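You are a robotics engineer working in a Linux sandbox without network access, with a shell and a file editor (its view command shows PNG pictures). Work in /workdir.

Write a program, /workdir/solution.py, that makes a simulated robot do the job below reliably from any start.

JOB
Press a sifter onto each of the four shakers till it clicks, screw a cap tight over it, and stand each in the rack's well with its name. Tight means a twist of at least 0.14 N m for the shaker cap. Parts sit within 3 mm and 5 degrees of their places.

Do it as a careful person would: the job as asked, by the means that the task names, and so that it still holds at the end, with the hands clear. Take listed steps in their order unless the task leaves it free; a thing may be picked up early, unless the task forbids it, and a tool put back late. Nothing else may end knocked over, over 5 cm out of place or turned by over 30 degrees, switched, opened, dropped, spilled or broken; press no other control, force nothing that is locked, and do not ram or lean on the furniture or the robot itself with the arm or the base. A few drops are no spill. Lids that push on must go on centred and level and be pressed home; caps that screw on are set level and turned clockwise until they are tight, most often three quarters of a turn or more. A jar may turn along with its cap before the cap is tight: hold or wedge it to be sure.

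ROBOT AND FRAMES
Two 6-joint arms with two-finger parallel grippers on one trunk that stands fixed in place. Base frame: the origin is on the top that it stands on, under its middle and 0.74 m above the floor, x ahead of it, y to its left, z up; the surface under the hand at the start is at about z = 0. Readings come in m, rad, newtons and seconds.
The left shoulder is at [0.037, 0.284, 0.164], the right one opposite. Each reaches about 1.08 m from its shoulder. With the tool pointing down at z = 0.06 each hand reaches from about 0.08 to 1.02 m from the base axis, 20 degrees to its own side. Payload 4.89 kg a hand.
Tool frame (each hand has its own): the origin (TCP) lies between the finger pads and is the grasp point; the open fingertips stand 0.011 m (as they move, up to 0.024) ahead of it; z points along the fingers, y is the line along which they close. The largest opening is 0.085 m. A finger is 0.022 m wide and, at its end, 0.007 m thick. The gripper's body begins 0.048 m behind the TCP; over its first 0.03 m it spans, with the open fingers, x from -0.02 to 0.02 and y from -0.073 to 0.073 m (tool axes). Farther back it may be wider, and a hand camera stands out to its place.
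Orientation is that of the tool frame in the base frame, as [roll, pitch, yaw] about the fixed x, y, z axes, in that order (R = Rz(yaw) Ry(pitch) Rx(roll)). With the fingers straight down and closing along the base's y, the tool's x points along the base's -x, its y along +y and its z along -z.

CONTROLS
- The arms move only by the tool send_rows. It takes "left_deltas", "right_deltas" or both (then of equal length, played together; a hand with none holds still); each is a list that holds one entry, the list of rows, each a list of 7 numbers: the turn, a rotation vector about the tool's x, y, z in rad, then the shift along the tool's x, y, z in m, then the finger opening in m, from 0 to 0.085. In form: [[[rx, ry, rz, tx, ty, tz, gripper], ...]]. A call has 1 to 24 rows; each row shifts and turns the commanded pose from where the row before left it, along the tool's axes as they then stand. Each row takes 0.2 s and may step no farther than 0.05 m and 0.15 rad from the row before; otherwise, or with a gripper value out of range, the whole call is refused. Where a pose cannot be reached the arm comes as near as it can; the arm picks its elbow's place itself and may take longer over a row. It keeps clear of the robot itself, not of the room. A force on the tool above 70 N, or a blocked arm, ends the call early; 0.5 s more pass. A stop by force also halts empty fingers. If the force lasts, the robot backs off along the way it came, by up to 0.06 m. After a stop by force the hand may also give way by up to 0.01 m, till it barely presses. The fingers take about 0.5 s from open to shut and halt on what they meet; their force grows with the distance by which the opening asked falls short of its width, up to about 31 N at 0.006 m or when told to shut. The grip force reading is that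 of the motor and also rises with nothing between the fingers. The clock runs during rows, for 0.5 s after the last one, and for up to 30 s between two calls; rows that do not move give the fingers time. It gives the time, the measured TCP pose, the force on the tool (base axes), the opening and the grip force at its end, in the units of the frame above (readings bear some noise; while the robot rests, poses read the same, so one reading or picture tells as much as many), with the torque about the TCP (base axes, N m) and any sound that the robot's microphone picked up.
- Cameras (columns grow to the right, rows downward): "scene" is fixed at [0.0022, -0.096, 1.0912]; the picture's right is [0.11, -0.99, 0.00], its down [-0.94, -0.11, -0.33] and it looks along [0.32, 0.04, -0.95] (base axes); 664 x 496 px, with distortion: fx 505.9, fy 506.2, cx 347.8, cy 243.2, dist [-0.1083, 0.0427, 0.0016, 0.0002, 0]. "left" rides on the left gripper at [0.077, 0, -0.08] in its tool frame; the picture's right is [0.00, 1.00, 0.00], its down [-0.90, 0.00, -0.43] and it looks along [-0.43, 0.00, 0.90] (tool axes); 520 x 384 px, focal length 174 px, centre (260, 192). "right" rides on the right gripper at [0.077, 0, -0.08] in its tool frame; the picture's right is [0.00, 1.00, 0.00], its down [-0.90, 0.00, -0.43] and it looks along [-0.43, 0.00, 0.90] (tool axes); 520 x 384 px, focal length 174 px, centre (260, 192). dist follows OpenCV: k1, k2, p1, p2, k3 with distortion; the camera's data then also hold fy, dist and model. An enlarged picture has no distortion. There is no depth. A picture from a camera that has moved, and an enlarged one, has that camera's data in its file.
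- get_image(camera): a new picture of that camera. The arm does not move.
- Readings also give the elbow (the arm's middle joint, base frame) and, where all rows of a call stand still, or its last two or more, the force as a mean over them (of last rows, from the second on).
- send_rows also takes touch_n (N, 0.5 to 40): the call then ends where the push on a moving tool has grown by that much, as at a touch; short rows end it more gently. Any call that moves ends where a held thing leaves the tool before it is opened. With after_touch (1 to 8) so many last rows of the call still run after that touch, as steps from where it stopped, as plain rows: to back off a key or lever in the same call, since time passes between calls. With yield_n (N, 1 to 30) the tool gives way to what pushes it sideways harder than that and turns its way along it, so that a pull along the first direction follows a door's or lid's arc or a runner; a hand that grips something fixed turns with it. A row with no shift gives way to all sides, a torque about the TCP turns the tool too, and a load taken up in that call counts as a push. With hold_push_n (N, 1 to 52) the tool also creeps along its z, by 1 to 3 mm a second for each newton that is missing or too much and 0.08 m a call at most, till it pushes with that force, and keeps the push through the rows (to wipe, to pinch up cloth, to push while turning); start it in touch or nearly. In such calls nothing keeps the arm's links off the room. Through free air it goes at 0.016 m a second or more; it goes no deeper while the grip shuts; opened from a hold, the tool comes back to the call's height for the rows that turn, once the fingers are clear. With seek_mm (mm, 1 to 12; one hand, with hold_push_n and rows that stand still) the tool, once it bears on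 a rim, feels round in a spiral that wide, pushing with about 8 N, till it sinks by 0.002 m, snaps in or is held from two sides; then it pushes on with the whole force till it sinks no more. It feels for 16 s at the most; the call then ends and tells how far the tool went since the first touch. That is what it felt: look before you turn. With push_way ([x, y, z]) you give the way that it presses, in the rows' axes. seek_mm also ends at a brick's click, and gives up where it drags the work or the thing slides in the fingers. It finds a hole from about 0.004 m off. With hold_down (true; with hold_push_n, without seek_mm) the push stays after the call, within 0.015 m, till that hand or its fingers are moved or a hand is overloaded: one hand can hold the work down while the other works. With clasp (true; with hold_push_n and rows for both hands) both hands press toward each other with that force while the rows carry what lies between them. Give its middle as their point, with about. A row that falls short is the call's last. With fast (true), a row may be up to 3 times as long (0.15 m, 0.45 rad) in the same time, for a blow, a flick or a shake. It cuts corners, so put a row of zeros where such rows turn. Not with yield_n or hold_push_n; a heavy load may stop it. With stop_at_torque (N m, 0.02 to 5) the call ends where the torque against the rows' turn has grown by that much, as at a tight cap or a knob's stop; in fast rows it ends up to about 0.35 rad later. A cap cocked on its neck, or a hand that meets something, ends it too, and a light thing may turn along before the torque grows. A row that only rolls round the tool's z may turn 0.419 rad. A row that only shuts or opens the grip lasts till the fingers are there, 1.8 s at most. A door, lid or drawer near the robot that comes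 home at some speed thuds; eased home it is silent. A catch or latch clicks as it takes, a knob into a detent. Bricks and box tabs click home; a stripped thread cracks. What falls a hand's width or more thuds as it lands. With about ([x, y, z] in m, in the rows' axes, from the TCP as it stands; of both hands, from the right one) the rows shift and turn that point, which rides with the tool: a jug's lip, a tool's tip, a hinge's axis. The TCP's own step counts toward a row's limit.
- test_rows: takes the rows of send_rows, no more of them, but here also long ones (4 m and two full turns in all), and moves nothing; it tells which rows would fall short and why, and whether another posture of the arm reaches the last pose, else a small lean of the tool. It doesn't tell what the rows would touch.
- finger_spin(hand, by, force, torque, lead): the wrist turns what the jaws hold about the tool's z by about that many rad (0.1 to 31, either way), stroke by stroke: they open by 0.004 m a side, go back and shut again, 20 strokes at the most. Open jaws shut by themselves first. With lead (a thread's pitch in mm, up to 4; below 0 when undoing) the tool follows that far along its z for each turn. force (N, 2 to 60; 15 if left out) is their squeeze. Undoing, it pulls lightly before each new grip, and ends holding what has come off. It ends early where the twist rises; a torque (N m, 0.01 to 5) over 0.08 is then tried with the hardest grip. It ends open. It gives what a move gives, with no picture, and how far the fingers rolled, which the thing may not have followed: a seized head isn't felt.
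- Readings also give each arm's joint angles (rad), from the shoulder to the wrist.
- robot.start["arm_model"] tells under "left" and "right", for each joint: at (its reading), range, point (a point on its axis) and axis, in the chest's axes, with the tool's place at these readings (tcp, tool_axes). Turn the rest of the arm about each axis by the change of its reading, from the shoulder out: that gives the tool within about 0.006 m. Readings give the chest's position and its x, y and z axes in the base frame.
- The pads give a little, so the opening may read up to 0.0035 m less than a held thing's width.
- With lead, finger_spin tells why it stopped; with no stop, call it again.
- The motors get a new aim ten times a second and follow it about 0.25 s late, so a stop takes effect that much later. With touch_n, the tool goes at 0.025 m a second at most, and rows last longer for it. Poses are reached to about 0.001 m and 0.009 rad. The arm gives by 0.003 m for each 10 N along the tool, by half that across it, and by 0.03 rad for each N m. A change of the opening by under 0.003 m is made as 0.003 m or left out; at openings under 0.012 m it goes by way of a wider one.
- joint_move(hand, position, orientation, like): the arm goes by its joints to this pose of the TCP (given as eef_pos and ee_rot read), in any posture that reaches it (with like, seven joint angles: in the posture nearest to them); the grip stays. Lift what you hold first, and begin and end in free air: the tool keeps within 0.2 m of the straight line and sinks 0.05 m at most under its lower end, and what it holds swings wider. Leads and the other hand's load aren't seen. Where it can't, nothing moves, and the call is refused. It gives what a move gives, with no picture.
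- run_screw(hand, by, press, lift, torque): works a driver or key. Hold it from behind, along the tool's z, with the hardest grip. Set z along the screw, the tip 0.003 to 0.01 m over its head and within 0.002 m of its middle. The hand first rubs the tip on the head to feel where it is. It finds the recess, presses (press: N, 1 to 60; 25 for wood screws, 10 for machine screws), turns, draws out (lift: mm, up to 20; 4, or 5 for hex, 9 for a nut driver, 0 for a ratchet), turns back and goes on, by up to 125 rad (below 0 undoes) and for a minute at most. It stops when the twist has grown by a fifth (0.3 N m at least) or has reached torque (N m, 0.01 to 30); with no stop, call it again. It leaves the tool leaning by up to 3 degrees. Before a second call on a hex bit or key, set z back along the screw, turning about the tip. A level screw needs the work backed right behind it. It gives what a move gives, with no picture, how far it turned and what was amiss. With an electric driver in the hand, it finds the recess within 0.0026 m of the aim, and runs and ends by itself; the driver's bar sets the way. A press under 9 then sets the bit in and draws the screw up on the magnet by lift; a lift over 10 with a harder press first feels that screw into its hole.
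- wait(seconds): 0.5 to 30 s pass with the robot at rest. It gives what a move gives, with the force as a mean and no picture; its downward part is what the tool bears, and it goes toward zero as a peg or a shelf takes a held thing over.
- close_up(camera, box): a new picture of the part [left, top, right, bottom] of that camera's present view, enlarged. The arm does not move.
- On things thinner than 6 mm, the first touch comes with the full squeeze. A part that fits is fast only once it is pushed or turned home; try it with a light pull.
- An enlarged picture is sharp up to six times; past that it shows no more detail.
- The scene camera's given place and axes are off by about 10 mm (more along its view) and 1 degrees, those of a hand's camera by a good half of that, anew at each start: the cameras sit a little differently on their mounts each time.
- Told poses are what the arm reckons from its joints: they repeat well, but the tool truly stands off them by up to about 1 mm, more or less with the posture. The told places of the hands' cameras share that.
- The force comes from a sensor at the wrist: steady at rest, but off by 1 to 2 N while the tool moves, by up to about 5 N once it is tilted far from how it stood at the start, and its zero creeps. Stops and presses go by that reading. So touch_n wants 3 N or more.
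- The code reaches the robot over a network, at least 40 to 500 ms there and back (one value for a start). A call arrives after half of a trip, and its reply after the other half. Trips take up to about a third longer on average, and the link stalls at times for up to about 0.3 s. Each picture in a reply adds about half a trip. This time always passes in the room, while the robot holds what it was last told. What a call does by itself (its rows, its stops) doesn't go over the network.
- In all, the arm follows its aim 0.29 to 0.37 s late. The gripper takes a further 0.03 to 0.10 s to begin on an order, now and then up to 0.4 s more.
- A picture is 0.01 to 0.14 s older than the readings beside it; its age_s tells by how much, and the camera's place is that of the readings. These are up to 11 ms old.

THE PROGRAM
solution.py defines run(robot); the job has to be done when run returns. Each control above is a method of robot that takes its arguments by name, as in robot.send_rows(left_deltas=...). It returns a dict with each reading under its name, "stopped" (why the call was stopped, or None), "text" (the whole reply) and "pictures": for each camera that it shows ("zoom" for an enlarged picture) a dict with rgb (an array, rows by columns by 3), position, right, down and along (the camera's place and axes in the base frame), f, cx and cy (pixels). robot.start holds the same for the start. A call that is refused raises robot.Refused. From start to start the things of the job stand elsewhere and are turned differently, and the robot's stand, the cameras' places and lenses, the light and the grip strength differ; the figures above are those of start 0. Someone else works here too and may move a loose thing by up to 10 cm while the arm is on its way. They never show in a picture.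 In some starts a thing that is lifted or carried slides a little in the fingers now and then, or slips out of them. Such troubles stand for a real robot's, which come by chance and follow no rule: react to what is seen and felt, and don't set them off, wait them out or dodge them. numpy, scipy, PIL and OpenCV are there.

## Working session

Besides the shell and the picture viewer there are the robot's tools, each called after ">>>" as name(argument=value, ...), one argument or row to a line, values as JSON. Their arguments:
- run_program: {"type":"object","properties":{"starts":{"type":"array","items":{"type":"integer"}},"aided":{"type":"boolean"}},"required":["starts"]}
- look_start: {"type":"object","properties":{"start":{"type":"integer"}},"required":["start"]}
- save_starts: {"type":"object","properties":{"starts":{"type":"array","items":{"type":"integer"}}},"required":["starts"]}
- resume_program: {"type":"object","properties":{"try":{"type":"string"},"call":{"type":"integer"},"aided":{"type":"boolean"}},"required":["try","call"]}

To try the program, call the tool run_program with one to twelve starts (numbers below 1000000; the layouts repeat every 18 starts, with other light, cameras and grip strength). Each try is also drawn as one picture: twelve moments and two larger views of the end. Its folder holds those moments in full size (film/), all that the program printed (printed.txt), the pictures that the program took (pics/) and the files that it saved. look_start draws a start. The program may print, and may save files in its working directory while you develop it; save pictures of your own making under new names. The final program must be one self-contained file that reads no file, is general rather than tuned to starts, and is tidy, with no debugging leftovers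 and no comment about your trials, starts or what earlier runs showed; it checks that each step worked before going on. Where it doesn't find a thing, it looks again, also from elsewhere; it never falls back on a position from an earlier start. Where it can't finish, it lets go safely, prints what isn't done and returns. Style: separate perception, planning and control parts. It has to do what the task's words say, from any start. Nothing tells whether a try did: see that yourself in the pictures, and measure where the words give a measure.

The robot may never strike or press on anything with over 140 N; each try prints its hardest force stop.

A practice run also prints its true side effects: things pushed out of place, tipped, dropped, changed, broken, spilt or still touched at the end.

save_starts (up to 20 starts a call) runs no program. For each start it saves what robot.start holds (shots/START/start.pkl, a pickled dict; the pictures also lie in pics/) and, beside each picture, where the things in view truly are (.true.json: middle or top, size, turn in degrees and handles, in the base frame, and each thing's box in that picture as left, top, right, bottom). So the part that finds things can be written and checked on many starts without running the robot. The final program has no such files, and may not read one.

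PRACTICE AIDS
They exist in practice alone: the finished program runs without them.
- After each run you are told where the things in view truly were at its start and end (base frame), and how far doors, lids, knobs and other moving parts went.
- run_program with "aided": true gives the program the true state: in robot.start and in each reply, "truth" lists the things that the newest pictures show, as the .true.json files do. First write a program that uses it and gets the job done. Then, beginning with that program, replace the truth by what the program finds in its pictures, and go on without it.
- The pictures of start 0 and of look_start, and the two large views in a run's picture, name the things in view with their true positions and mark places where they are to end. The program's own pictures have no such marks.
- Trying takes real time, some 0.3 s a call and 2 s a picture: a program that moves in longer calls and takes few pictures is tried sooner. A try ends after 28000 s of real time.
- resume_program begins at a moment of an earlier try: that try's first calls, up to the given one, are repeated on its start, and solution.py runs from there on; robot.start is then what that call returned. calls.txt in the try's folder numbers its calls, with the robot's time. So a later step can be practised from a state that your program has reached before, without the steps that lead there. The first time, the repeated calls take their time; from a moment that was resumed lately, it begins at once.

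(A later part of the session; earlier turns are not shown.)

>>> run_program(
  starts=[82,83,84,85,86,87,88,89,90,91,92,93],
  aided=false,
)

```text
start 82: the program ran to its end; ended at 1340 s after 615 calls; force stops 0; side effects: none; picture: runs/028_start82/film.png
truly, at the start (base frame, m): shaker rack middle [0.35, 0.09, 0.014], turned -90.0 degrees; salt shaker middle [0.496, -0.159, 0.05], turned 116.0 degrees; pepper shaker middle [0.159, 0.488, 0.04], turned 136.0 degrees; cayenne shaker middle [0.439, 0.471, 0.05], turned 92.0 degrees; shaker cap middle [0.231, -0.013, 0.012], turned 40.0 degrees; sifter middle [0.412, 0.34, 0.015], turned -61.0 degrees; shaker cap middle [0.218, 0.146, 0.012], turned 171.0 degrees; sifter middle [0.064, -0.089, 0.005], turned 80.0 degrees; shaker cap middle [0.26, 0.061, 0.012], turned 2.0 degrees; sifter middle [0.262, 0.367, 0.015], turned 160.0 degrees; shaker cap middle [0.201, 0.278, 0.022], turned 81.0 degrees; leaflet middle [0.605, 0.09, 0.133], turned -90.0 degrees; green board middle [0.369, -0.205, 0.005], turned -78.0 degrees; green board middle [0.333, 0.376, 0.005], turned -94.0 degrees
truly, at the end (base frame, m): shaker rack middle [0.35, 0.09, 0.014], turned -90.0 degrees; salt shaker middle [0.36, 0.185, 0.048], turned -129.0 degrees; pepper shaker middle [0.359, 0.121, 0.048], turned 72.0 degrees; garlic shaker middle [0.36, 0.058, 0.048], turned -54.0 degrees; cayenne shaker middle [0.36, -0.006, 0.048], turned -31.0 degrees; shaker cap middle [0.36, 0.058, 0.082], turned 29.0 degrees; sifter middle [0.36, -0.006, 0.085], turned -164.0 degrees; shaker cap middle [0.36, -0.006, 0.082], turned -58.0 degrees; shaker cap middle [0.359, 0.121, 0.082], turned 120.0 degrees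; shaker cap middle [0.36, 0.185, 0.082], turned -154.0 degrees; green board middle [0.333, 0.376, 0.005], turned -94.0 degrees; green board middle [0.369, -0.205, 0.005], turned -78.0 degrees; leaflet middle [0.607, 0.092, 0.133], turned -89.0 degrees
The cayenne shaker's cap is tight: it took 0.20 N m or more.
Looking again: the salt shaker slipped out of the right hand.
The garlic shaker's cap is tight: it took 0.20 N m or more.
The pepper shaker's cap is tight: it took 0.20 N m or more.
The salt shaker's cap is tight: it took 0.20 N m or more.
Done: all four shakers have their sifters, are capped tight and stand in their wells.

start 83: the program ran to its end; ended at 1323 s after 572 calls; force stops 0; side effects: none; picture: runs/028_start83/film.png
truly, at the start (base frame, m): shaker rack middle [0.35, 0.04, 0.014], turned -90.0 degrees; salt shaker middle [0.474, -0.29, 0.05], turned 161.0 degrees; pepper shaker middle [0.426, 0.254, 0.05], turned 23.0 degrees; garlic shaker middle [0.37, -0.158, 0.05], turned -121.0 degrees; cayenne shaker middle [0.227, 0.264, 0.05], turned -6.0 degrees; sifter middle [0.165, -0.064, 0.005], turned 22.0 degrees; sifter middle [0.519, 0.404, 0.013], turned -173.0 degrees; shaker cap middle [0.263, 0.001, 0.012], turned -75.0 degrees; sifter middle [0.258, -0.222, 0.015], turned -42.0 degrees; shaker cap middle [0.467, 0.09, 0.012], turned 178.0 degrees; sifter middle [0.155, 0.321, 0.005], turned 177.0 degrees; shaker cap middle [0.259, 0.457, 0.022], turned -130.0 degrees; leaflet middle [0.605, 0.04, 0.133], turned -90.0 degrees; green board middle [0.347, 0.341, 0.005], turned -101.0 degrees; green board middle [0.327, -0.281, 0.005], turned -72.0 degrees
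truly, at the end (base frame, m): shaker rack middle [0.35, 0.04, 0.014], turned -90.0 degrees; salt shaker middle [0.36, 0.136, 0.048], turned 164.0 degrees; pepper shaker middle [0.36, 0.071, 0.048], turned -98.0 degrees; garlic shaker middle [0.36, 0.008, 0.048], turned -176.0 degrees; cayenne shaker middle [0.36, -0.056, 0.048], turned -149.0 degrees; shaker cap middle [0.36, 0.071, 0.082], turned 31.0 degrees; sifter middle [0.36, 0.008, 0.085], turned 70.0 degrees; shaker cap middle [0.36, -0.056, 0.082], turned 37.0 degrees; shaker cap middle [0.36, 0.008, 0.082], turned -68.0 degrees; shaker cap middle [0.36, 0.136, 0.082], turned 131.0 degrees; green board middle [0.347, 0.341, 0.005], turned -101.0 degrees; green board middle [0.327, -0.281, 0.005], turned -72.0 degrees
The cayenne shaker's cap is tight: it took 0.20 N m or more.
Looking again: the garlic shaker is not where it was.
The garlic shaker's cap is tight: it took 0.20 N m or more.
The pepper shaker's cap is tight: it took 0.20 N m or more.
The salt shaker's cap is tight: it took 0.20 N m or more.
Done: all four shakers have their sifters, are capped tight and stand in their wells.

start 84: the program ran to its end; ended at 1142 s after 602 calls; force stops 0; side effects: none; picture: runs/028_start84/film.png
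truly, at the start (base frame, m): shaker rack middle [0.345, -0.011, 0.014], turned -89.0 degrees; salt shaker middle [0.385, -0.486, 0.04], turned -87.0 degrees; pepper shaker middle [0.243, 0.089, 0.04], turned -83.0 degrees; garlic shaker middle [0.474, -0.246, 0.05], turned 19.0 degrees; cayenne shaker middle [0.482, 0.383, 0.05], turned 48.0 degrees; sifter middle [0.279, -0.486, 0.012], turned 79.0 degrees; shaker cap middle [0.552, -0.357, 0.022], turned -135.0 degrees; sifter middle [0.3, 0.199, 0.015], turned 14.0 degrees; shaker cap middle [0.264, 0.382, 0.022], turned 77.0 degrees; sifter middle [0.187, -0.088, 0.005], turned 11.0 degrees; shaker cap middle [0.236, -0.258, 0.022], turned -12.0 degrees; sifter middle [0.147, 0.102, 0.005], turned -171.0 degrees; shaker cap middle [0.549, 0.246, 0.012], turned -75.0 degrees; leaflet middle [0.62, -0.012, 0.133], turned -90.0 degrees; green board middle [0.384, -0.328, 0.005], turned -70.0 degrees; green board middle [0.372, 0.293, 0.005], turned -103.0 degrees
truly, at the end (base frame, m): shaker rack middle [0.345, -0.011, 0.014], turned -89.0 degrees; salt shaker middle [0.354, 0.084, 0.048], turned -60.0 degrees; pepper shaker middle [0.354, 0.021, 0.048], turned -153.0 degrees; garlic shaker middle [0.355, -0.043, 0.048], turned 12.0 degrees; cayenne shaker middle [0.357, -0.108, 0.048], turned -93.0 degrees; shaker cap middle [0.354, 0.084, 0.082], turned -3.0 degrees; sifter middle [0.355, -0.043, 0.085], turned -85.0 degrees; shaker cap middle [0.357, -0.108, 0.082], turned 131.0 degrees; shaker cap middle [0.354, 0.021, 0.082], turned 120.0 degrees; shaker cap middle [0.355, -0.043, 0.082], turned 87.0 degrees; green board middle [0.384, -0.328, 0.005], turned -70.0 degrees; green board middle [0.383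, 0.292, 0.005], turned -102.0 degrees
The salt shaker's cap is tight: it took 0.20 N m or more.
The cayenne shaker's cap is tight: it took 0.20 N m or more.
The garlic shaker's cap is tight: it took 0.20 N m or more.
The pepper shaker's cap is tight: it took 0.20 N m or more.
Done: all four shakers have their sifters, are capped tight and stand in their wells.

start 85: the program ran to its end; ended at 1189 s after 579 calls; force stops 0; side effects: none; picture: runs/028_start85/film.png
truly, at the start (base frame, m): shaker rack middle [0.259, 0.074, 0.014], turned -79.0 degrees; salt shaker middle [0.238, -0.427, 0.022], turned 177.0 degrees; pepper shaker middle [0.389, 0.164, 0.04], turned 153.0 degrees; garlic shaker middle [0.271, -0.148, 0.05], turned 15.0 degrees; cayenne shaker middle [0.502, 0.422, 0.04], turned 140.0 degrees; sifter middle [0.006, 0.108, 0.005], turned -177.0 degrees; shaker cap middle [0.374, -0.195, 0.022], turned 166.0 degrees; shaker cap middle [0.403, 0.302, 0.022], turned -159.0 degrees; sifter middle [0.366, -0.333, 0.015], turned -58.0 degrees; shaker cap middle [0.403, 0.032, 0.012], turned -37.0 degrees; shaker cap middle [0.218, 0.378, 0.022], turned -16.0 degrees; leaflet middle [0.564, 0.118, 0.133], turned -92.0 degrees; green board middle [0.32, 0.414, 0.005], turned -99.0 degrees; green board middle [0.292, -0.245, 0.005], turned -94.0 degrees
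truly, at the end (base frame, m): shaker rack middle [0.259, 0.074, 0.014], turned -79.0 degrees; salt shaker middle [0.251, 0.169, 0.048], turned 9.0 degrees; pepper shaker middle [0.264, 0.107, 0.048], turned 77.0 degrees; garlic shaker middle [0.276, 0.044, 0.048], turned -47.0 degrees; cayenne shaker middle [0.286, -0.018, 0.048], turned -42.0 degrees; shaker cap middle [0.276, 0.044, 0.082], turned -72.0 degrees; shaker cap middle [0.286, -0.018, 0.082], turned -135.0 degrees; shaker cap middle [0.264, 0.107, 0.082], turned -22.0 degrees; shaker cap middle [0.251, 0.169, 0.082], turned 98.0 degrees; green board middle [0.32, 0.414, 0.005], turned -99.0 degrees; leaflet middle [0.564, 0.118, 0.133], turned -92.0 degrees; green board middle [0.292, -0.245, 0.005], turned -94.0 degrees
Looking again: the right hand missed the cap.
The garlic shaker's cap is tight: it took 0.20 N m or more.
The cayenne shaker's cap is tight: it took 0.20 N m or more.
The pepper shaker's cap is tight: it took 0.20 N m or more.
The salt shaker's cap is tight: it took 0.20 N m or more.
Done: all four shakers have their sifters, are capped tight and stand in their wells.

start 86: the program ran to its end; ended at 896 s after 437 calls; force stops 0; side effects: shaker pepper is still touched; picture: runs/028_start86/film.png
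truly, at the start (base frame, m): shaker rack middle [0.327, 0.024, 0.014], turned -87.0 degrees; salt shaker middle [0.526, -0.356, 0.05], turned -32.0 degrees; pepper shaker middle [0.47, 0.56, 0.022], turned 3.0 degrees; garlic shaker middle [0.369, -0.47, 0.022], turned 8.0 degrees; cayenne shaker middle [0.202, 0.32, 0.05], turned -6.0 degrees; sifter middle [0.446, -0.152, 0.015], turned 154.0 degrees; shaker cap middle [0.185, -0.199, 0.018], turned 46.0 degrees; shaker cap middle [0.252, 0.399, 0.022], turned -47.0 degrees; sifter middle [0.145, 0.171, 0.005], turned 76.0 degrees; sifter middle [0.276, 0.206, 0.005], turned 18.0 degrees; shaker cap middle [0.284, 0.525, 0.012], turned -94.0 degrees; leaflet middle [0.615, 0.042, 0.133], turned -91.0 degrees; green board middle [0.34, 0.373, 0.005], turned -91.0 degrees; green board middle [0.364, -0.28, 0.005], turned -82.0 degrees
truly, at the end (base frame, m): shaker rack middle [0.327, 0.024, 0.014], turned -87.0 degrees; salt shaker middle [0.332, 0.12, 0.048], turned -37.0 degrees; pepper shaker middle [0.19, -0.022, 0.129], turned 107.0 degrees; garlic shaker middle [0.338, -0.007, 0.048], turned 42.0 degrees; cayenne shaker middle [0.341, -0.072, 0.048], turned -151.0 degrees; sifter middle [0.338, -0.007, 0.085], turned 90.0 degrees; shaker cap middle [0.332, 0.12, 0.082], turned 136.0 degrees; sifter middle [0.177, 0.487, 0.011], turned 137.0 degrees; shaker cap middle [0.341, -0.072, 0.082], turned 18.0 degrees; shaker cap middle [0.206, -0.356, 0.017], turned 38.0 degrees; shaker cap middle [0.338, -0.007, 0.082], turned -122.0 degrees; green board middle [0.364, -0.28, 0.005], turned -82.0 degrees; leaflet middle [0.615, 0.042, 0.133], turned -91.0 degrees; green board middle [0.34, 0.373, 0.005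], turned -91.0 degrees
The cayenne shaker's cap is tight: it took 0.20 N m or more.
The salt shaker's cap is tight: it took 0.20 N m or more.
The garlic shaker's cap is tight: it took 0.20 N m or more.
Traceback (most recent call last):
  File "solution.py", line 2569, in run
    job.run()
    ~~~~~~~^^

start 87: the program ran to its end; ended at 1245 s after 528 calls; force stops 0; side effects: none; picture: runs/028_start87/film.png
truly, at the start (base frame, m): shaker rack middle [0.337, 0.047, 0.014], turned -93.0 degrees; salt shaker middle [0.199, -0.344, 0.05], turned 134.0 degrees; pepper shaker middle [0.445, 0.1, 0.04], turned 165.0 degrees; garlic shaker middle [0.278, -0.311, 0.05], turned 110.0 degrees; cayenne shaker middle [0.326, 0.524, 0.05], turned -76.0 degrees; sifter middle [0.136, -0.049, 0.005], turned 45.0 degrees; shaker cap middle [0.32, -0.164, 0.022], turned -20.0 degrees; sifter middle [0.429, 0.494, 0.013], turned -82.0 degrees; sifter middle [0.451, -0.114, 0.015], turned -170.0 degrees; shaker cap middle [0.477, -0.308, 0.022], turned 15.0 degrees; sifter middle [0.431, 0.254, 0.015], turned 55.0 degrees; shaker cap middle [0.358, 0.435, 0.022], turned -5.0 degrees; leaflet middle [0.617, 0.036, 0.133], turned -90.0 degrees; green board middle [0.367, 0.378, 0.005], turned -112.0 degrees; green board middle [0.337, -0.245, 0.005], turned -84.0 degrees
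truly, at the end (base frame, m): shaker rack middle [0.337, 0.046, 0.014], turned -93.0 degrees; salt shaker middle [0.351, 0.141, 0.048], turned 154.0 degrees; pepper shaker middle [0.348, 0.078, 0.048], turned 90.0 degrees; garlic shaker middle [0.344, 0.014, 0.048], turned 78.0 degrees; cayenne shaker middle [0.341, -0.05, 0.048], turned 102.0 degrees; shaker cap middle [0.344, 0.014, 0.082], turned 79.0 degrees; sifter middle [0.348, 0.078, 0.085], turned 41.0 degrees; shaker cap middle [0.348, 0.078, 0.082], turned -133.0 degrees; sifter middle [0.344, 0.014, 0.085], turned 127.0 degrees; shaker cap middle [0.341, -0.05, 0.082], turned 142.0 degrees; sifter middle [0.351, 0.141, 0.085], turned -29.0 degrees; shaker cap middle [0.351, 0.141, 0.082], turned 37.0 degrees; green board middle [0.367, 0.378, 0.005], turned -112.0 degrees; green board middle [0.337, -0.245, 0.005], turned -84.0 degrees
The salt shaker's cap is tight: it took 0.20 N m or more.
The garlic shaker's cap is tight: it took 0.20 N m or more.
The cayenne shaker's cap is tight: it took 0.20 N m or more.
The pepper shaker's cap is tight: it took 0.20 N m or more.
Done: all four shakers have their sifters, are capped tight and stand in their wells.

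start 88: the program ran to its end; ended at 1215 s after 554 calls; force stops 0; side effects: none; picture: runs/028_start88/film.png
truly, at the start (base frame, m): shaker rack middle [0.341, -0.109, 0.014], turned -93.0 degrees; salt shaker middle [0.463, -0.508, 0.05], turned 131.0 degrees; pepper shaker middle [0.43, 0.118, 0.05], turned 55.0 degrees; garlic shaker middle [0.278, -0.516, 0.05], turned -33.0 degrees; cayenne shaker middle [0.296, 0.145, 0.05], turned -104.0 degrees; sifter middle [0.455, -0.374, 0.015], turned 119.0 degrees; shaker cap middle [0.374, -0.569, 0.02], turned 66.0 degrees; sifter middle [0.151, 0.268, 0.005], turned -178.0 degrees; shaker cap middle [0.46, -0.028, 0.012], turned -57.0 degrees; sifter middle [0.442, -0.21, 0.005], turned 21.0 degrees; shaker cap middle [0.266, -0.584, 0.022], turned -92.0 degrees; sifter middle [0.402, 0.378, 0.005], turned 95.0 degrees; shaker cap middle [0.206, -0.06, 0.012], turned -146.0 degrees; leaflet middle [0.607, -0.089, 0.133], turned -89.0 degrees; green board middle [0.358, 0.216, 0.005], turned -101.0 degrees
truly, at the end (base frame, m): shaker rack middle [0.341, -0.109, 0.014], turned -93.0 degrees; salt shaker middle [0.357, -0.015, 0.048], turned 140.0 degrees; pepper shaker middle [0.353, -0.077, 0.048], turned -13.0 degrees; garlic shaker middle [0.349, -0.143, 0.048], turned -28.0 degrees; cayenne shaker middle [0.345, -0.206, 0.048], turned 158.0 degrees; sifter middle [0.345, -0.206, 0.085], turned 94.0 degrees; shaker cap middle [0.353, -0.077, 0.082], turned -130.0 degrees; shaker cap middle [0.345, -0.206, 0.082], turned 18.0 degrees; sifter middle [0.349, -0.143, 0.085], turned -35.0 degrees; shaker cap middle [0.357, -0.015, 0.082], turned 99.0 degrees; sifter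 middle [0.357, -0.015, 0.085], turned -46.0 degrees; shaker cap middle [0.349, -0.143, 0.082], turned -90.0 degrees; green board middle [0.337, -0.443, 0.005], turned -67.0 degrees; green board middle [0.358, 0.216, 0.005], turned -101.0 degrees; leaflet middle [0.607, -0.089, 0.133], turned -89.0 degrees
The garlic shaker's cap is tight: it took 0.20 N m or more.
The cayenne shaker's cap is tight: it took 0.20 N m or more.
The salt shaker's cap is tight: it took 0.20 N m or more.
Looking again: the right hand missed the cap.
The pepper shaker's cap is tight: it took 0.20 N m or more.
Done: all four shakers have their sifters, are capped tight and stand in their wells.

start 89: the program ran to its end; ended at 1206 s after 540 calls; force stops 0; side effects: none; picture: runs/028_start89/film.png
truly, at the start (base frame, m): shaker rack middle [0.356, -0.091, 0.014], turned -89.0 degrees; salt shaker middle [0.441, -0.328, 0.05], turned 99.0 degrees; pepper shaker middle [0.46, 0.316, 0.05], turned 128.0 degrees; garlic shaker middle [0.182, -0.264, 0.04], turned -27.0 degrees; cayenne shaker middle [0.288, 0.204, 0.05], turned -177.0 degrees; sifter middle [0.532, -0.434, 0.012], turned 82.0 degrees; shaker cap middle [0.458, -0.447, 0.022], turned 66.0 degrees; sifter middle [0.13, 0.305, 0.005], turned 42.0 degrees; shaker cap middle [0.252, -0.026, 0.012], turned -23.0 degrees; sifter middle [0.448, -0.244, 0.013], turned -19.0 degrees; shaker cap middle [0.219, -0.106, 0.012], turned -26.0 degrees; sifter middle [0.261, 0.438, 0.013], turned 96.0 degrees; shaker cap middle [0.281, 0.363, 0.022], turned 33.0 degrees; leaflet middle [0.609, -0.035, 0.133], turned -90.0 degrees; green board middle [0.361, -0.4, 0.005], turned -76.0 degrees; green board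 middle [0.329, 0.266, 0.005], turned -114.0 degrees
truly, at the end (base frame, m): shaker rack middle [0.356, -0.091, 0.014], turned -89.0 degrees; salt shaker middle [0.366, 0.004, 0.048], turned 61.0 degrees; pepper shaker middle [0.366, -0.06, 0.048], turned -23.0 degrees; garlic shaker middle [0.366, -0.123, 0.048], turned -49.0 degrees; cayenne shaker middle [0.368, -0.188, 0.048], turned 88.0 degrees; sifter middle [0.368, -0.188, 0.085], turned 46.0 degrees; shaker cap middle [0.366, -0.06, 0.082], turned -147.0 degrees; shaker cap middle [0.366, 0.004, 0.082], turned 132.0 degrees; sifter middle [0.366, 0.004, 0.085], turned -85.0 degrees; shaker cap middle [0.368, -0.188, 0.082], turned 71.0 degrees; shaker cap middle [0.366, -0.123, 0.082], turned 142.0 degrees; green board middle [0.361, -0.4, 0.005], turned -76.0 degrees; green board middle [0.329, 0.266, 0.005], turned -115.0 degrees
The cayenne shaker's cap is tight: it took 0.20 N m or more.
The salt shaker's cap is tight: it took 0.20 N m or more.
The pepper shaker's cap is tight: it took 0.20 N m or more.
The garlic shaker's cap is tight: it took 0.20 N m or more.
Done: all four shakers have their sifters, are capped tight and stand in their wells.

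start 90: the program ran to its end; ended at 1136 s after 536 calls; force stops 0; side effects: none; picture: runs/028_start90/film.png
truly, at the start (base frame, m): shaker rack middle [0.314, 0.03, 0.014], turned -88.0 degrees; salt shaker middle [0.452, -0.231, 0.05], turned 118.0 degrees; pepper shaker middle [0.125, 0.095, 0.04], turned -64.0 degrees; garlic shaker middle [0.255, -0.169, 0.05], turned 84.0 degrees; cayenne shaker middle [0.315, 0.48, 0.04], turned 171.0 degrees; sifter middle [0.433, -0.356, 0.015], turned 116.0 degrees; shaker cap middle [0.27, -0.405, 0.022], turned 106.0 degrees; sifter middle [0.198, -0.054, 0.005], turned 135.0 degrees; shaker cap middle [0.198, 0.282, 0.022], turned 30.0 degrees; sifter middle [0.214, 0.077, 0.005], turned -118.0 degrees; shaker cap middle [0.135, -0.21, 0.016], turned -64.0 degrees; sifter middle [0.441, 0.387, 0.015], turned 45.0 degrees; shaker cap middle [0.227, 0.375, 0.022], turned -51.0 degrees; leaflet middle [0.555, 0.04, 0.133], turned -90.0 degrees; green board middle [0.322, -0.274, 0.005], turned -80.0 degrees; green board middle [0.302, 0.333, 0.005], turned -96.0 degrees
truly, at the end (base frame, m): shaker rack middle [0.314, 0.03, 0.014], turned -88.0 degrees; salt shaker middle [0.32, 0.126, 0.048], turned 110.0 degrees; pepper shaker middle [0.322, 0.063, 0.048], turned -129.0 degrees; garlic shaker middle [0.324, -0.002, 0.048], turned 56.0 degrees; cayenne shaker middle [0.326, -0.065, 0.048], turned 8.0 degrees; shaker cap middle [0.326, -0.065, 0.082], turned -89.0 degrees; shaker cap middle [0.324, -0.002, 0.082], turned 145.0 degrees; shaker cap middle [0.322, 0.063, 0.082], turned 58.0 degrees; sifter middle [0.32, 0.126, 0.085], turned -79.0 degrees; shaker cap middle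 [0.32, 0.126, 0.082], turned -164.0 degrees; green board middle [0.302, 0.333, 0.005], turned -96.0 degrees; green board middle [0.322, -0.274, 0.005], turned -80.0 degrees; leaflet middle [0.555, 0.04, 0.133], turned -90.0 degrees
The cayenne shaker's cap is tight: it took 0.20 N m or more.
The pepper shaker's cap is tight: it took 0.20 N m or more.
The garlic shaker's cap is tight: it took 0.20 N m or more.
The salt shaker's cap is tight: it took 0.20 N m or more.
Done: all four shakers have their sifters, are capped tight and stand in their wells.

start 91: the program ran to its end; ended at 568 s after 268 calls; force stops 0; side effects: none; picture: runs/028_start91/film.png
truly, at the start (base frame, m): shaker rack middle [0.324, -0.051, 0.014], turned -86.0 degrees; salt shaker middle [0.195, -0.258, 0.05], turned -114.0 degrees; pepper shaker middle [0.189, 0.33, 0.022], turned -107.0 degrees; garlic shaker middle [0.201, -0.117, 0.04], turned -147.0 degrees; cayenne shaker middle [0.326, 0.475, 0.022], turned -19.0 degrees; shaker cap middle [0.401, -0.279, 0.022], turned 12.0 degrees; sifter middle [0.327, 0.159, 0.015], turned 29.0 degrees; shaker cap middle [0.454, -0.012, 0.012], turned 142.0 degrees; sifter middle [0.594, -0.34, 0.005], turned 72.0 degrees; shaker cap middle [0.313, -0.254, 0.022], turned 146.0 degrees; sifter middle [0.189, 0.141, 0.005], turned 53.0 degrees; shaker cap middle [0.202, 0.232, 0.017], turned -32.0 degrees; leaflet middle [0.611, -0.056, 0.133], turned -90.0 degrees; green board middle [0.329, -0.356, 0.005], turned -82.0 degrees; green board middle [0.388, 0.27, 0.005], turned -108.0 degrees
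truly, at the end (base frame, m): shaker rack middle [0.324, -0.051, 0.014], turned -86.0 degrees; salt shaker middle [0.328, 0.044, 0.048], turned -147.0 degrees; pepper shaker middle [0.189, 0.33, 0.022], turned -107.0 degrees; garlic shaker middle [0.337, -0.084, 0.048], turned 129.0 degrees; cayenne shaker middle [0.326, 0.475, 0.022], turned -19.0 degrees; sifter middle [0.199, -0.476, 0.015], turned -127.0 degrees; shaker cap middle [0.328, 0.044, 0.082], turned 141.0 degrees; sifter middle [0.337, -0.084, 0.085], turned -88.0 degrees; shaker cap middle [0.454, -0.012, 0.012], turned 142.0 degrees; sifter middle [0.594, -0.34, 0.005], turned 72.0 degrees; shaker cap middle [0.337, -0.084, 0.082], turned -93.0 degrees; shaker cap middle [0.202, 0.232, 0.017], turned -32.0 degrees; green board middle [0.388, 0.27, 0.005], turned -108.0 degrees; green board middle [0.329, -0.356, 0.005], turned -82.0 degrees; leaflet middle [0.611, -0.056, 0.133], turned -90.0 degrees
The garlic shaker's cap is tight: it took 0.20 N m or more.
The salt shaker's cap is tight: it took 0.20 N m or more.
Traceback (most recent call last):
  File "solution.py", line 2569, in run
    job.run()
    ~~~~~~~^^

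start 92: the program ran to its end; ended at 2362 s after 1185 calls; force stops 0; side effects: none; picture: runs/028_start92/film.png
truly, at the start (base frame, m): shaker rack middle [0.345, -0.065, 0.014], turned -90.0 degrees; salt shaker middle [0.19, -0.296, 0.05], turned 12.0 degrees; pepper shaker middle [0.57, 0.267, 0.022], turned 85.0 degrees; garlic shaker middle [0.461, -0.125, 0.04], turned 148.0 degrees; cayenne shaker middle [0.415, 0.334, 0.05], turned -110.0 degrees; sifter middle [0.277, -0.346, 0.015], turned 44.0 degrees; shaker cap middle [0.458, -0.408, 0.022], turned 172.0 degrees; sifter middle [0.231, 0.006, 0.005], turned -106.0 degrees; sifter middle [0.398, -0.3, 0.015], turned -82.0 degrees; shaker cap middle [0.229, -0.506, 0.018], turned -36.0 degrees; sifter middle [0.324, 0.328, 0.015], turned 121.0 degrees; shaker cap middle [0.167, 0.304, 0.012], turned -37.0 degrees; leaflet middle [0.608, -0.058, 0.133], turned -91.0 degrees; green board middle [0.349, -0.36, 0.005], turned -81.0 degrees; green board middle [0.351, 0.265, 0.005], turned -98.0 degrees
truly, at the end (base frame, m): shaker rack middle [0.345, -0.065, 0.014], turned -90.0 degrees; salt shaker middle [0.355, 0.03, 0.048], turned -10.0 degrees; pepper shaker middle [0.225, 0.0, 0.04], turned -96.0 degrees; garlic shaker middle [0.355, -0.097, 0.048], turned 81.0 degrees; cayenne shaker middle [0.355, -0.161, 0.048], turned 92.0 degrees; sifter middle [0.225, 0.0, 0.077], turned 60.0 degrees; shaker cap middle [0.355, -0.161, 0.082], turned -44.0 degrees; shaker cap middle [0.355, 0.03, 0.082], turned 1.0 degrees; sifter middle [0.355, -0.097, 0.085], turned -134.0 degrees; shaker cap middle [0.229, -0.506, 0.018], turned -36.0 degrees; shaker cap middle [0.355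, -0.097, 0.082], turned 59.0 degrees; green board middle [0.349, -0.36, 0.005], turned -81.0 degrees; green board middle [0.351, 0.265, 0.005], turned -98.0 degrees; leaflet middle [0.608, -0.058, 0.133], turned -91.0 degrees
The salt shaker's cap is tight: it took 0.20 N m or more.
The cayenne shaker's cap is tight: it took 0.20 N m or more.
The garlic shaker's cap is tight: it took 0.20 N m or more.
Looking again: the sifter is not where it was.
Looking again: no cap is in sight.
Looking again: no cap is in sight.
Looking again: no cap is in sight.
Looking again: no cap is in sight.
Looking again: no cap is in sight.
Looking again: no cap is in sight.
Looking again: no cap is in sight.
Looking again: no cap is in sight.
Looking again: no cap is in sight.
Looking again: no cap is in sight.
Looking again: no cap is in sight.
Looking again: no cap is in sight.
Looking again: no cap is in sight.
Not done: the pepper shaker: its cap is not on, its cap is not tight.

start 93: the program ran to its end; ended at 1256 s after 514 calls; force stops 0; side effects: none; picture: runs/028_start93/film.png
truly, at the start (base frame, m): shaker rack middle [0.35, 0.04, 0.014], turned -90.0 degrees; salt shaker middle [0.468, -0.314, 0.05], turned 46.0 degrees; pepper shaker middle [0.427, 0.324, 0.05], turned 101.0 degrees; garlic shaker middle [0.28, -0.427, 0.05], turned -64.0 degrees; cayenne shaker middle [0.181, 0.249, 0.04], turned 173.0 degrees; sifter middle [0.233, 0.001, 0.005], turned 18.0 degrees; shaker cap middle [0.379, -0.179, 0.022], turned -118.0 degrees; sifter middle [0.462, 0.105, 0.005], turned -89.0 degrees; shaker cap middle [0.506, 0.415, 0.022], turned -41.0 degrees; sifter middle [0.447, -0.074, 0.005], turned -108.0 degrees; shaker cap middle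 [0.247, -0.286, 0.022], turned 56.0 degrees; shaker cap middle [0.313, 0.515, 0.017], turned 82.0 degrees; leaflet middle [0.607, 0.071, 0.133], turned -87.0 degrees; green board middle [0.369, -0.278, 0.005], turned -70.0 degrees; green board middle [0.348, 0.353, 0.005], turned -109.0 degrees
truly, at the end (base frame, m): shaker rack middle [0.35, 0.04, 0.014], turned -90.0 degrees; salt shaker middle [0.359, 0.135, 0.048], turned 75.0 degrees; pepper shaker middle [0.36, 0.071, 0.048], turned -12.0 degrees; garlic shaker middle [0.359, 0.008, 0.048], turned -52.0 degrees; cayenne shaker middle [0.359, -0.057, 0.048], turned 66.0 degrees; shaker cap middle [0.36, 0.071, 0.082], turned 11.0 degrees; sifter middle [0.359, -0.057, 0.085], turned 161.0 degrees; shaker cap middle [0.359, -0.057, 0.082], turned -143.0 degrees; sifter middle [0.359, 0.135, 0.085], turned -114.0 degrees; shaker cap middle [0.359, 0.008, 0.082], turned -172.0 degrees; shaker cap middle [0.359, 0.135, 0.082], turned 138.0 degrees; green board middle [0.349, 0.353, 0.005], turned -109.0 degrees; green board middle [0.369, -0.278, 0.005], turned -70.0 degrees; leaflet middle [0.607, 0.071, 0.133], turned -87.0 degrees
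The pepper shaker's cap is tight: it took 0.20 N m or more.
The salt shaker's cap is tight: it took 0.20 N m or more.
The cayenne shaker's cap is tight: it took 0.20 N m or more.
The garlic shaker's cap is tight: it took 0.20 N m or more.
Done: all four shakers have their sifters, are capped tight and stand in their wells.
```

```bash
cd /workdir; for s in 86 91; do echo "--- $s"; tail -48 runs/028_start$s/log.txt | grep -v '^ *[~^]*$' | cut -c1-200; done; echo; grep -n "survey\|Looking" runs/028_start92/log.txt | cut -c1-300 | head -12
```

```text
--- 86
  [413 t834] rack [326.6, 23.8] []
  [414 t834] held garlic shaker s0.59 at [3.6, -0.3, 48.1] moved [0.7, 0.2, 0.2] lean [1.1, 0.0] 
  [419 t843] bring [338.1, -7.7, 31.0] left [-0.3, 0.2, 0.1] calls 5 tilt 0.1 W [[-0.3, -0.2, -1.3], [0.04, -0.06, 0.02]]
  [420 t849] touch True garlic shaker foot [337.5, -7.7, 8.3] F [-0.6, -0.1, 0.6]
  [422 t852] == assemble pepper shaker
  [424 t859] sees pepper shaker s0.43 [471.7, 545.9, 34.2] shift 17.5 
  [426 t864] sees pepper shaker s0.48 [470.2, 543.3, 41.2] shift 7.6 
  [428 t870] sees pepper shaker s0.54 [470.6, 544.8, 39.9] shift 2.0 
  [433 t882] seize left pepper shaker gap 0.0413 gf 41.2 lean 2.45
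Traceback (most recent call last):
  File "solution.py", line 2569, in run
    job.run()
  File "solution.py", line 2296, in run
    if self.round():
  File "solution.py", line 2517, in new
    r = old(self, *a, **k)
  File "solution.py", line 2316, in round
    self.assemble(min(waiting, key=self.urgency))
  File "solution.py", line 2517, in new
    r = old(self, *a, **k)
  File "solution.py", line 2360, in assemble
    self.stand_for_work(shaker)
  File "solution.py", line 2373, in stand_for_work
    shaker = self.handling.put_down(self.handling.pick([shaker]))
  File "solution.py", line 2205, in put_down
    self.eyes.check_held(arm)
  File "solution.py", line 1987, in check_held
    held, strength = measure_held(arm.held, view, arm.pose)
  File "solution.py", line 2540, in new
    r = old(*a, **k); show(r, *a, **k); return r
  File "solution.py", line 1010, in measure_held
    scores = edge_scores(lines, tool @ poses, view, 0.0007).reshape(len(swings), len(slides), -1)
  File "solution.py", line 639, in edge_scores
    strength = edge_strength(sample(smooth, pixels + normal), sample(smooth, pixels - normal))
  File "solution.py", line 416, in sample
    flat = pixels.reshape(-1, pixels.shape[-2], 2).astype(np.float32)
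ValueError: cannot reshape array of size 0 into shape (0,2)
  [437 t896] end pics 81 cpu 139
--- 91
  [252 t526] rack [323.4, -51.5] []
  [253 t526] held salt shaker s0.63 at [-0.4, 0.2, 48.4] moved [-0.5, 0.5, -0.0] lean [0.9, 0.1] 
  [258 t536] bring [326.7, 45.0, 31.0] left [0.1, -0.2, 0.1] calls 5 tilt 0.2 W [[-0.1, -0.2, -2.3], [0.04, 0.0, 0.0]]
  [260 t543] touch True salt shaker foot [327.2, 44.6, 7.9] F [0.5, -0.6, -1.7]
  [262 t546] == assemble pepper shaker
  [266 t562] sees pepper shaker s0.60 [207.2, 325.4, 42.5] shift 27.7 
Traceback (most recent call last):
  File "solution.py", line 2569, in run
    job.run()
  File "solution.py", line 2296, in run
    if self.round():
  File "solution.py", line 2517, in new
    r = old(self, *a, **k)
  File "solution.py", line 2316, in round
    self.assemble(min(waiting, key=self.urgency))
  File "solution.py", line 2517, in new
    r = old(self, *a, **k)
  File "solution.py", line 2360, in assemble
    self.stand_for_work(shaker)
  File "solution.py", line 2373, in stand_for_work
    shaker = self.handling.put_down(self.handling.pick([shaker]))
  File "solution.py", line 2165, in pick
    known, part = part, self.eyes.check_part(arm, part)
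  File "solution.py", line 1977, in check_part
    found = self.sees(arm, part)
  File "solution.py", line 2517, in new
    r = old(self, *a, **k)
  File "solution.py", line 1972, in sees
    found, strength = inspect(part, view, self.world)
  File "solution.py", line 982, in inspect
    scores = edge_scores(lines, poses, view, 0.001) * (np.linalg.norm(poses[:, :3, 3] - part.foot, axis=1) < 0.03)
  File "solution.py", line 639, in edge_scores
    strength = edge_strength(sample(smooth, pixels + normal), sample(smooth, pixels - normal))
  File "solution.py", line 416, in sample
    flat = pixels.reshape(-1, pixels.shape[-2], 2).astype(np.float32)
ValueError: cannot reshape array of size 0 into shape (0,2)
  [268 t568] end pics 58 cpu 105

4:  [50 t82] survey False  16 boards 3 table 0.72 0.58 pepL(0.567,0.267) cay(0.413,0.334) gar(0.461,-0.125) sal(0.189,-0.297) cap(0.457,-0.408) cap(0.166,0.303) cap(0.233,0.158) sif(0.396,-0.300) sif(0.323,0.327) sif(0.275,-0.347) sif(0.230,0.005) cpu 29
5:  [80 t147] survey False  30 boards 3 table 0.73 0.58 cay(0.413,0.333) pepL(0.568,0.268) gar(0.460,-0.125) sal(0.189,-0.297) cap(0.166,0.303) cap(0.457,-0.408) cap(0.233,0.158) sif(0.396,-0.300) sif(0.323,0.327) sif(0.275,-0.347) sif(0.230,0.005) cpu 57
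6:  [80 t147] survey False T 30 boards 3 table 0.73 0.58 cay(0.413,0.333) pepL(0.568,0.268) gar(0.460,-0.125) sal(0.189,-0.297) cap(0.166,0.303) cap(0.457,-0.408) cap(0.233,0.158) sif(0.396,-0.300) sif(0.323,0.327) sif(0.275,-0.347) sif(0.230,0.005) sif(0.224,-0.514) cpu 88
148:Looking again: the sifter is not where it was.
150:  [470 t983] survey False  16 boards 3 table 0.72 0.58 salW(0.354,0.030) garW(0.354,-0.098) cayW(0.354,-0.162) pep(0.224,-0.000) sif(0.275,-0.347) cpu 194
151:  [501 t1039] survey False  30 boards 3 table 0.73 0.58 salW(0.354,0.030) garW(0.354,-0.098) cayW(0.354,-0.162) pep(0.224,-0.000) sif(0.275,-0.347) cpu 212
152:  [501 t1039] survey False T 30 boards 3 table 0.73 0.58 salW(0.354,0.030) garW(0.354,-0.098) cayW(0.354,-0.162) pep(0.224,-0.000) sif(0.275,-0.347) sif(0.228,-0.501) cpu 230
165:Looking again: no cap is in sight.
167:  [554 t1143] survey False  16 boards 3 table 0.72 0.58 salW(0.354,0.030) garW(0.354,-0.098) cayW(0.354,-0.162) pep(0.224,-0.001) cpu 246
168:  [584 t1197] survey False  30 boards 3 table 0.73 0.58 salW(0.354,0.030) garW(0.354,-0.098) cayW(0.354,-0.162) pep(0.224,-0.001) cpu 262
169:  [584 t1197] survey False T 30 boards 3 table 0.73 0.58 salW(0.354,0.030) garW(0.354,-0.098) cayW(0.354,-0.162) pep(0.224,-0.001) sif(0.223,-0.515) cpu 280
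172:Looking again: no cap is in sight.
```

```bash
cd /workdir; cat dev/p2b_edges.py; cat dev/shots.py; cat dev/t_insp.py
```

```text
def ring(radius, height, count, centre=(0, 0)):
    """Points on a level circle and their tangents, anticlockwise."""
    angle = (np.arange(count) + 0.5) * 2 * math.pi / count
    points = np.column_stack([centre[0] + radius * np.cos(angle), centre[1] + radius * np.sin(angle),
                              np.full(count, height)])
    return np.hstack([points, np.column_stack([-np.sin(angle), np.cos(angle), np.zeros(count)])])


def stroke(start, end, count):
    """Points on a straight line and their tangents."""
    points = np.linspace(start, end, 2 * count + 1)[1::2]
    return np.hstack([points, np.tile(unit(np.subtract(end, start)), (count, 1))])


def rectangle(centre, half, height, count):
    corners = [(centre[0] + x * half[0], centre[1] + y * half[1], height)
               for x, y in ((1, 1), (-1, 1), (-1, -1), (1, -1))]
    return np.vstack([stroke(a, b, count) for a, b in zip(corners, corners[1:] + corners[:1])])


@dataclass
class Shape:
    """How a thing looks, in its own frame, whose origin is the middle of its foot.

    edges: points with tangents on the lines that show in pictures.
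    walls: (low, high, radius) of round walls, whose outline depends on the eye's place.
    solid: (height, radius) corners of the body that hides its own far side.
    printed: like edges, but on a round wall and of use only where that faces the eye.
    """

    edges: np.ndarray
    walls: tuple = ()
    solid: tuple = ()
    printed: np.ndarray = None

    def outline(self, eye):
        lines = [self.edges]
        if self.printed is not None:
            points = self.printed[:, :3]
            lines.append(self.printed[np.sum(unit(points * [1, 1, 0]) * unit(eye - points), 1) > 0.2])
        for low, high, radius in self.walls:
            if np.hypot(*eye[:2]) > 2 * radius:
                for side in (-1, 1):
                    foot = radius * heading(math.atan2(eye[1], eye[0]) + side * math.acos(radius / np.hypot(*eye[:2])))
                    lines.append(stroke(foot + low * UP, foot + high * UP, math.ceil((high - low) / 0.003)))
        lines = np.vstack(lines)
        return lines[self.in_sight(lines[:, :3], eye)]

    def in_sight(self, points, eye):
        if not self.solid:
            return np.ones(points.shape[:-1], bool)
        way = points[..., None, :] + unit(eye - points)[..., None, :] * np.geomspace(0.002, 0.08, 12)[:, None]
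        body = np.interp(way[..., 2], *zip(*self.solid), left=0, right=0)
        return np.all(np.hypot(way[..., 0], way[..., 1]) > body - 0.0002, -1)


def rings(*circles):
    return np.vstack([ring(radius, height, 48) for radius, height in circles])


LABEL = rings((0.022, 0.0205), (0.022, 0.0502), (0.022, 0.0517))
BODY = ((0, 0.022), (0.055, 0.022), (0.061, 0.0185))
HOLES = [np.zeros(3)] + [0.0095 * heading(k * math.pi / 3) for k in range(6)]
TAGS = WELLS - [0.0415, 0, 0]
SHAPES = {
    "shaker": Shape(rings((0.022, 0.0547), (0.0196, 0.064), (0.0168, 0.080), (0.0168, 0.080), (0.0143, 0.080)),
                    ((0.021, 0.054, 0.022), (0.071, 0.079, 0.0168)),
                    (*BODY, (0.068, 0.0185), (0.069, 0.016), (0.0799, 0.016)), LABEL),
    "shaker sifter": Shape(np.vstack([rings((0.022, 0.0547), (0.019, 0.082))]
                                     + [ring(0.0018, 0.082, 8, hole) for hole in HOLES]),
                           ((0.021, 0.054, 0.022),), (*BODY, (0.0819, 0.019)), LABEL),
    "shaker cap": Shape(rings((0.02195, 0.0855), (0.02195, 0.0855), (0.0215, 0.0625)),
                        ((0.021, 0.054, 0.022), (0.064, 0.084, 0.022)), (*BODY, (0.0625, 0.0213), (0.0854, 0.0219)), LABEL),
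    "sifter": Shape(np.vstack([rings((0.019, 0), (0.019, 0.010))] + [ring(0.0018, 0.010, 8, hole) for hole in HOLES]),
                    (), ((0, 0.019), (0.0099, 0.019))),
    "sifter wall": Shape(rings((0.019, 0), (0.019, 0.010)), ((0.001, 0.009, 0.019),), ((0, 0.019), (0.0099, 0.019))),
    "cap": Shape(np.vstack([ring(0.02195, 0.023, 96), ring(0.0215, 0, 48)]), ((0.002, 0.021, 0.022),),
                 ((0, 0.0213), (0.0229, 0.0219))),
    "rack": Shape(np.vstack([ring(0.0238, RACK[2], 40, well) for well in WELLS]
                            + [rectangle(tag, (0.0107, 0.0272), RACK[2], 10) for tag in TAGS])),
    "board": Shape(rectangle((0, 0), (0.125, 0.15), BOARD, 30)),
}


def shape_of(part, holes=True):
    """A part's shape; without the holes round a sifter's middle it looks the same however it is turned."""
    shape = SHAPES[" ".join([part.kind, *part.fitted[-1:]])]
    return shape if holes else replace(shape, edges=shape.edges[np.abs(np.hypot(*shape.edges.T[:2]) - 0.0095) > 0.002])


def displaced(pose, change):
    """The pose shifted, and turned about its own origin, along the base axes."""
    return frame(turn(change[3:]) @ pose[:3, :3], pose[:3, 3] + change[:3])


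def edge_strength(one, two):
    """How much two colours differ, from 0 to 1."""
    contrast = np.linalg.norm(two - one, axis=-1) / (np.linalg.norm(two + one, axis=-1) + 80)
    return contrast / (contrast + 0.10)


def edge_scores(lines, poses, view, width):
    """For each of some poses, the mean strength of the edges within a width of an outline."""
    pixels, ahead = (view.project(carried(poses, points)) for points in (lines[:, :3], lines[:, :3] + 1e-4 * lines[:, 3:]))
    half = width * view.focal / np.linalg.norm(poses[:, :3, 3].mean(0) - view.eye)
    normal = unit(ahead - pixels + 1e-9)[..., ::-1] * [half, -half]
    smooth, shown = cv2.GaussianBlur(view.rgb, (0, 0), half / 3), view.shows(pixels)
    strength = edge_strength(sample(smooth, pixels + normal), sample(smooth, pixels - normal))
    return np.sum(shown * strength, 1) / (shown.sum(1) + 10)


def edge_profiles(shape, pose, view, offsets):
    """Edge strength across each visible point of the outline, and how the pose moves that point across it."""
    lens = view.pose
    lines = shape.outline(apply(np.linalg.inv(pose), lens[:3, 3]))
    points = apply(pose, lines[:, :3])
    pixels = view.project(points)
    along = view.project(points + 1e-4 * lines[:, 3:] @ pose[:3, :3].T) - pixels
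    keep = view.shows(pixels) & (np.linalg.norm(along, axis=1) > 1e-6)
    if not keep.any():
        return np.empty((0, len(offsets))), np.empty((0, 6))
    points, pixels, along = points[keep], pixels[keep], unit(along[keep])
    normal = along[:, ::-1] * [1, -1]
    scale = view.focal / ((points - lens[:3, 3]) @ lens[:3, 2])[:, None]
    half = np.maximum((offsets[1] - offsets[0]) * scale, 0.9)
    spots = [pixels[:, None] + normal[:, None] * (offsets * scale + side * half)[..., None] for side in (-1, 1)]
    one, two = (np.mean([sample(view.rgb, spot + aside * along[:, None]) for aside in (-1.3, 0, 1.3)], 0)
                for spot in spots)
    pull = np.column_stack([normal, -np.sum(normal * (pixels - view.middle), 1) / view.focal]) @ lens[:3, :3].T
    return edge_strength(one, two), np.hstack([pull, np.cross(points - pose[:3, 3], pull)])


def leeway(shift, rise=0.0, tilt=0.0, spin=0.0):
    """The ways in which a pose may be off, as rows of likely size."""
    return np.diag([shift, shift, rise, tilt, tilt, spin])


def fit(shape, pose, views, ways, reach=0.004):
    """Move a pose till the shape's edges lie on those in the pictures; gives it and the edges' strength.

    The first two of the ways are searched all over, as far as reach.
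    """
    total = np.zeros(len(ways))
    for width in [None, *np.geomspace(max(reach / 4, 0.0006), 0.0003, 5)]:
        offsets = np.linspace(-1, 1, 41) * (1.5 * reach if width is None else 3.5 * width)
        strength, motion = map(np.vstack, zip(*(edge_profiles(shape, pose, view, offsets) for view in views)))
        if len(strength) < 15:
            return pose, 0.0
        motion, step = motion @ ways.T, np.zeros(len(ways))
        if width is None:
            grid = np.stack(np.meshgrid(*[np.linspace(-reach, reach, 25)] * 2), -1).reshape(-1, 2)
            grid /= np.linalg.norm(ways[:2, :3], axis=1)
            cells = np.rint((grid @ motion[:, :2].T - offsets[0]) / (offsets[1] - offsets[0])).astype(int)
            step[:2] = grid[strength[np.arange(len(strength)), np.clip(cells, 0, 40)].sum(1).argmax()]
        else:
            for _ in range(8):
                belief = strength ** 3 * np.exp(-0.5 * ((offsets - (motion @ step)[:, None]) / width) ** 2)
                mass = belief.sum(1) + 1e-9
                weight = mass / (mass + 0.3) / (4 * width) ** 2
                step = np.linalg.solve(motion.T * weight @ motion + np.eye(len(ways)),
                                       motion.T * weight @ (belief @ offsets / mass) - total)
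        total += step
        pose = displaced(pose, step @ ways)
    return pose, float(strength[:, 18:23].max(1).mean())
import sys; sys.path.insert(0,'/workdir/dev')
from lab import *
def shots(d):
    D=pickle.load(open(f'runs/{d}/shots.pkl','rb')); cams={s:Camera(**c) for s,c in D['cams'].items()}
    out={}
    for e in D['shots']:
        e['held']=e['held'] and Part(**{k:x for k,x in e['held'].items() if k!='flipped'}); e['cam']=cams[e['side']]; out[e['n']]=e
    return out
def view_of(e):
    t=e['told']; pic=dict(right=t[:3,0],down=t[:3,1],along=t[:3,2],position=t[:3,3],f=e['f'],cx=e['mid'][0]+.5,cy=e['mid'][1]+.5,rgb=cv2.imdecode(e['png'],1))
    return View(pic,e['cam'],e['body'].astype(float))
def overlay(v,part,k=2,col=(255,0,255),im=None):
    shape=SHAPES[" ".join([part.kind,*part.fitted[-1:]])]; pose=part.pose
    pts=apply(pose,shape.outline(apply(np.linalg.inv(pose),v.eye))[:,:3]); pts=pts[v.shows(v.project(pts))]
    return draw(v,pts,col,im,k)
def gamma(v,g=.55):
    v.rgb=255*(v.rgb/255)**g; return v
def save(ims,cols,w=760,name='view/a.png'):
    rows=[np.hstack([cv2.resize(i,(w,int(w*ims[0].shape[0]/ims[0].shape[1])),interpolation=cv2.INTER_AREA) for i in (ims[k:k+cols]+[np.zeros_like(ims[0])]*cols)[:cols]]) for k in range(0,len(ims),cols)]
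    cv2.imwrite(name,np.vstack(rows)[...,::-1])
# replay close looks at shakers with displaced priors
exec(open('dev/shots.py').read())
import re,ast
from multiprocessing import Pool
def job(d):
    S=shots(d); out=[]; fitted={n:() for n in COLOURS}; rng=np.random.default_rng(0)
    W=World()
    for t in {tuple(np.round(t['centre'],1)):t for e in S.values() for t in e['truth'] if t['name']=='green board'}.values():
        W.boards.append(Box(frame(turn(UP*math.radians(t['yaw'])),np.array(t['centre'])*[1,1,0]),np.array(t['size'])))
    for l in open(f'runs/{d}/log.txt'):
        if m:=re.match(r'\s+\[\d+ t\d+\] == (start_cap) (\w+)',l): fitted[m[2]]=('sifter',); cur=m[2]
        if re.match(r'\s+\[\d+ t\d+\] == tighten',l): fitted[cur]=('sifter','cap')
        if m:=re.match(r'\s+\[(\d+) t\d+\] sees (\w+) shaker s(\S+) (\[.*?\])?',l):
            e=S[int(m[1])]; T=[t for t in e['truth'] if t['name']==m[2]+' shaker']
            if not T or T[0]['tilt']>2: continue
            c=np.array(T[0]['centre']); v=view_of(e)
            if e['held']: hide_part([v],e['held'].moved(e['tool']))
            if c[2]>.06 or not v.shows(v.project(c+UP*.03)): continue
            for r in (0,.012,.024):
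                p=Part('shaker',c+r*heading(rng.uniform(0,7)),UP,m[2],fitted[m[2]])
                f,s=inspect(p,v,W); out.append((d,int(m[1]),r,len(p.fitted),round(s,2),float(round(np.linalg.norm(f.centre-c)*1000,1)),((f.centre-c)*1000).round().tolist(),round(f.tilt,2)))
    return out
with Pool(2) as P: R=sum(P.map(job,[d[5:] for a in sys.argv[1:] for d in sorted(glob.glob(f'runs/{a}'))],1),[])
print(len(R),'bad',[r for r in R if r[5]>2.5]); print('lowest good',sorted((r[4],r[3]) for r in R if r[5]<=2.5)[:20])
```

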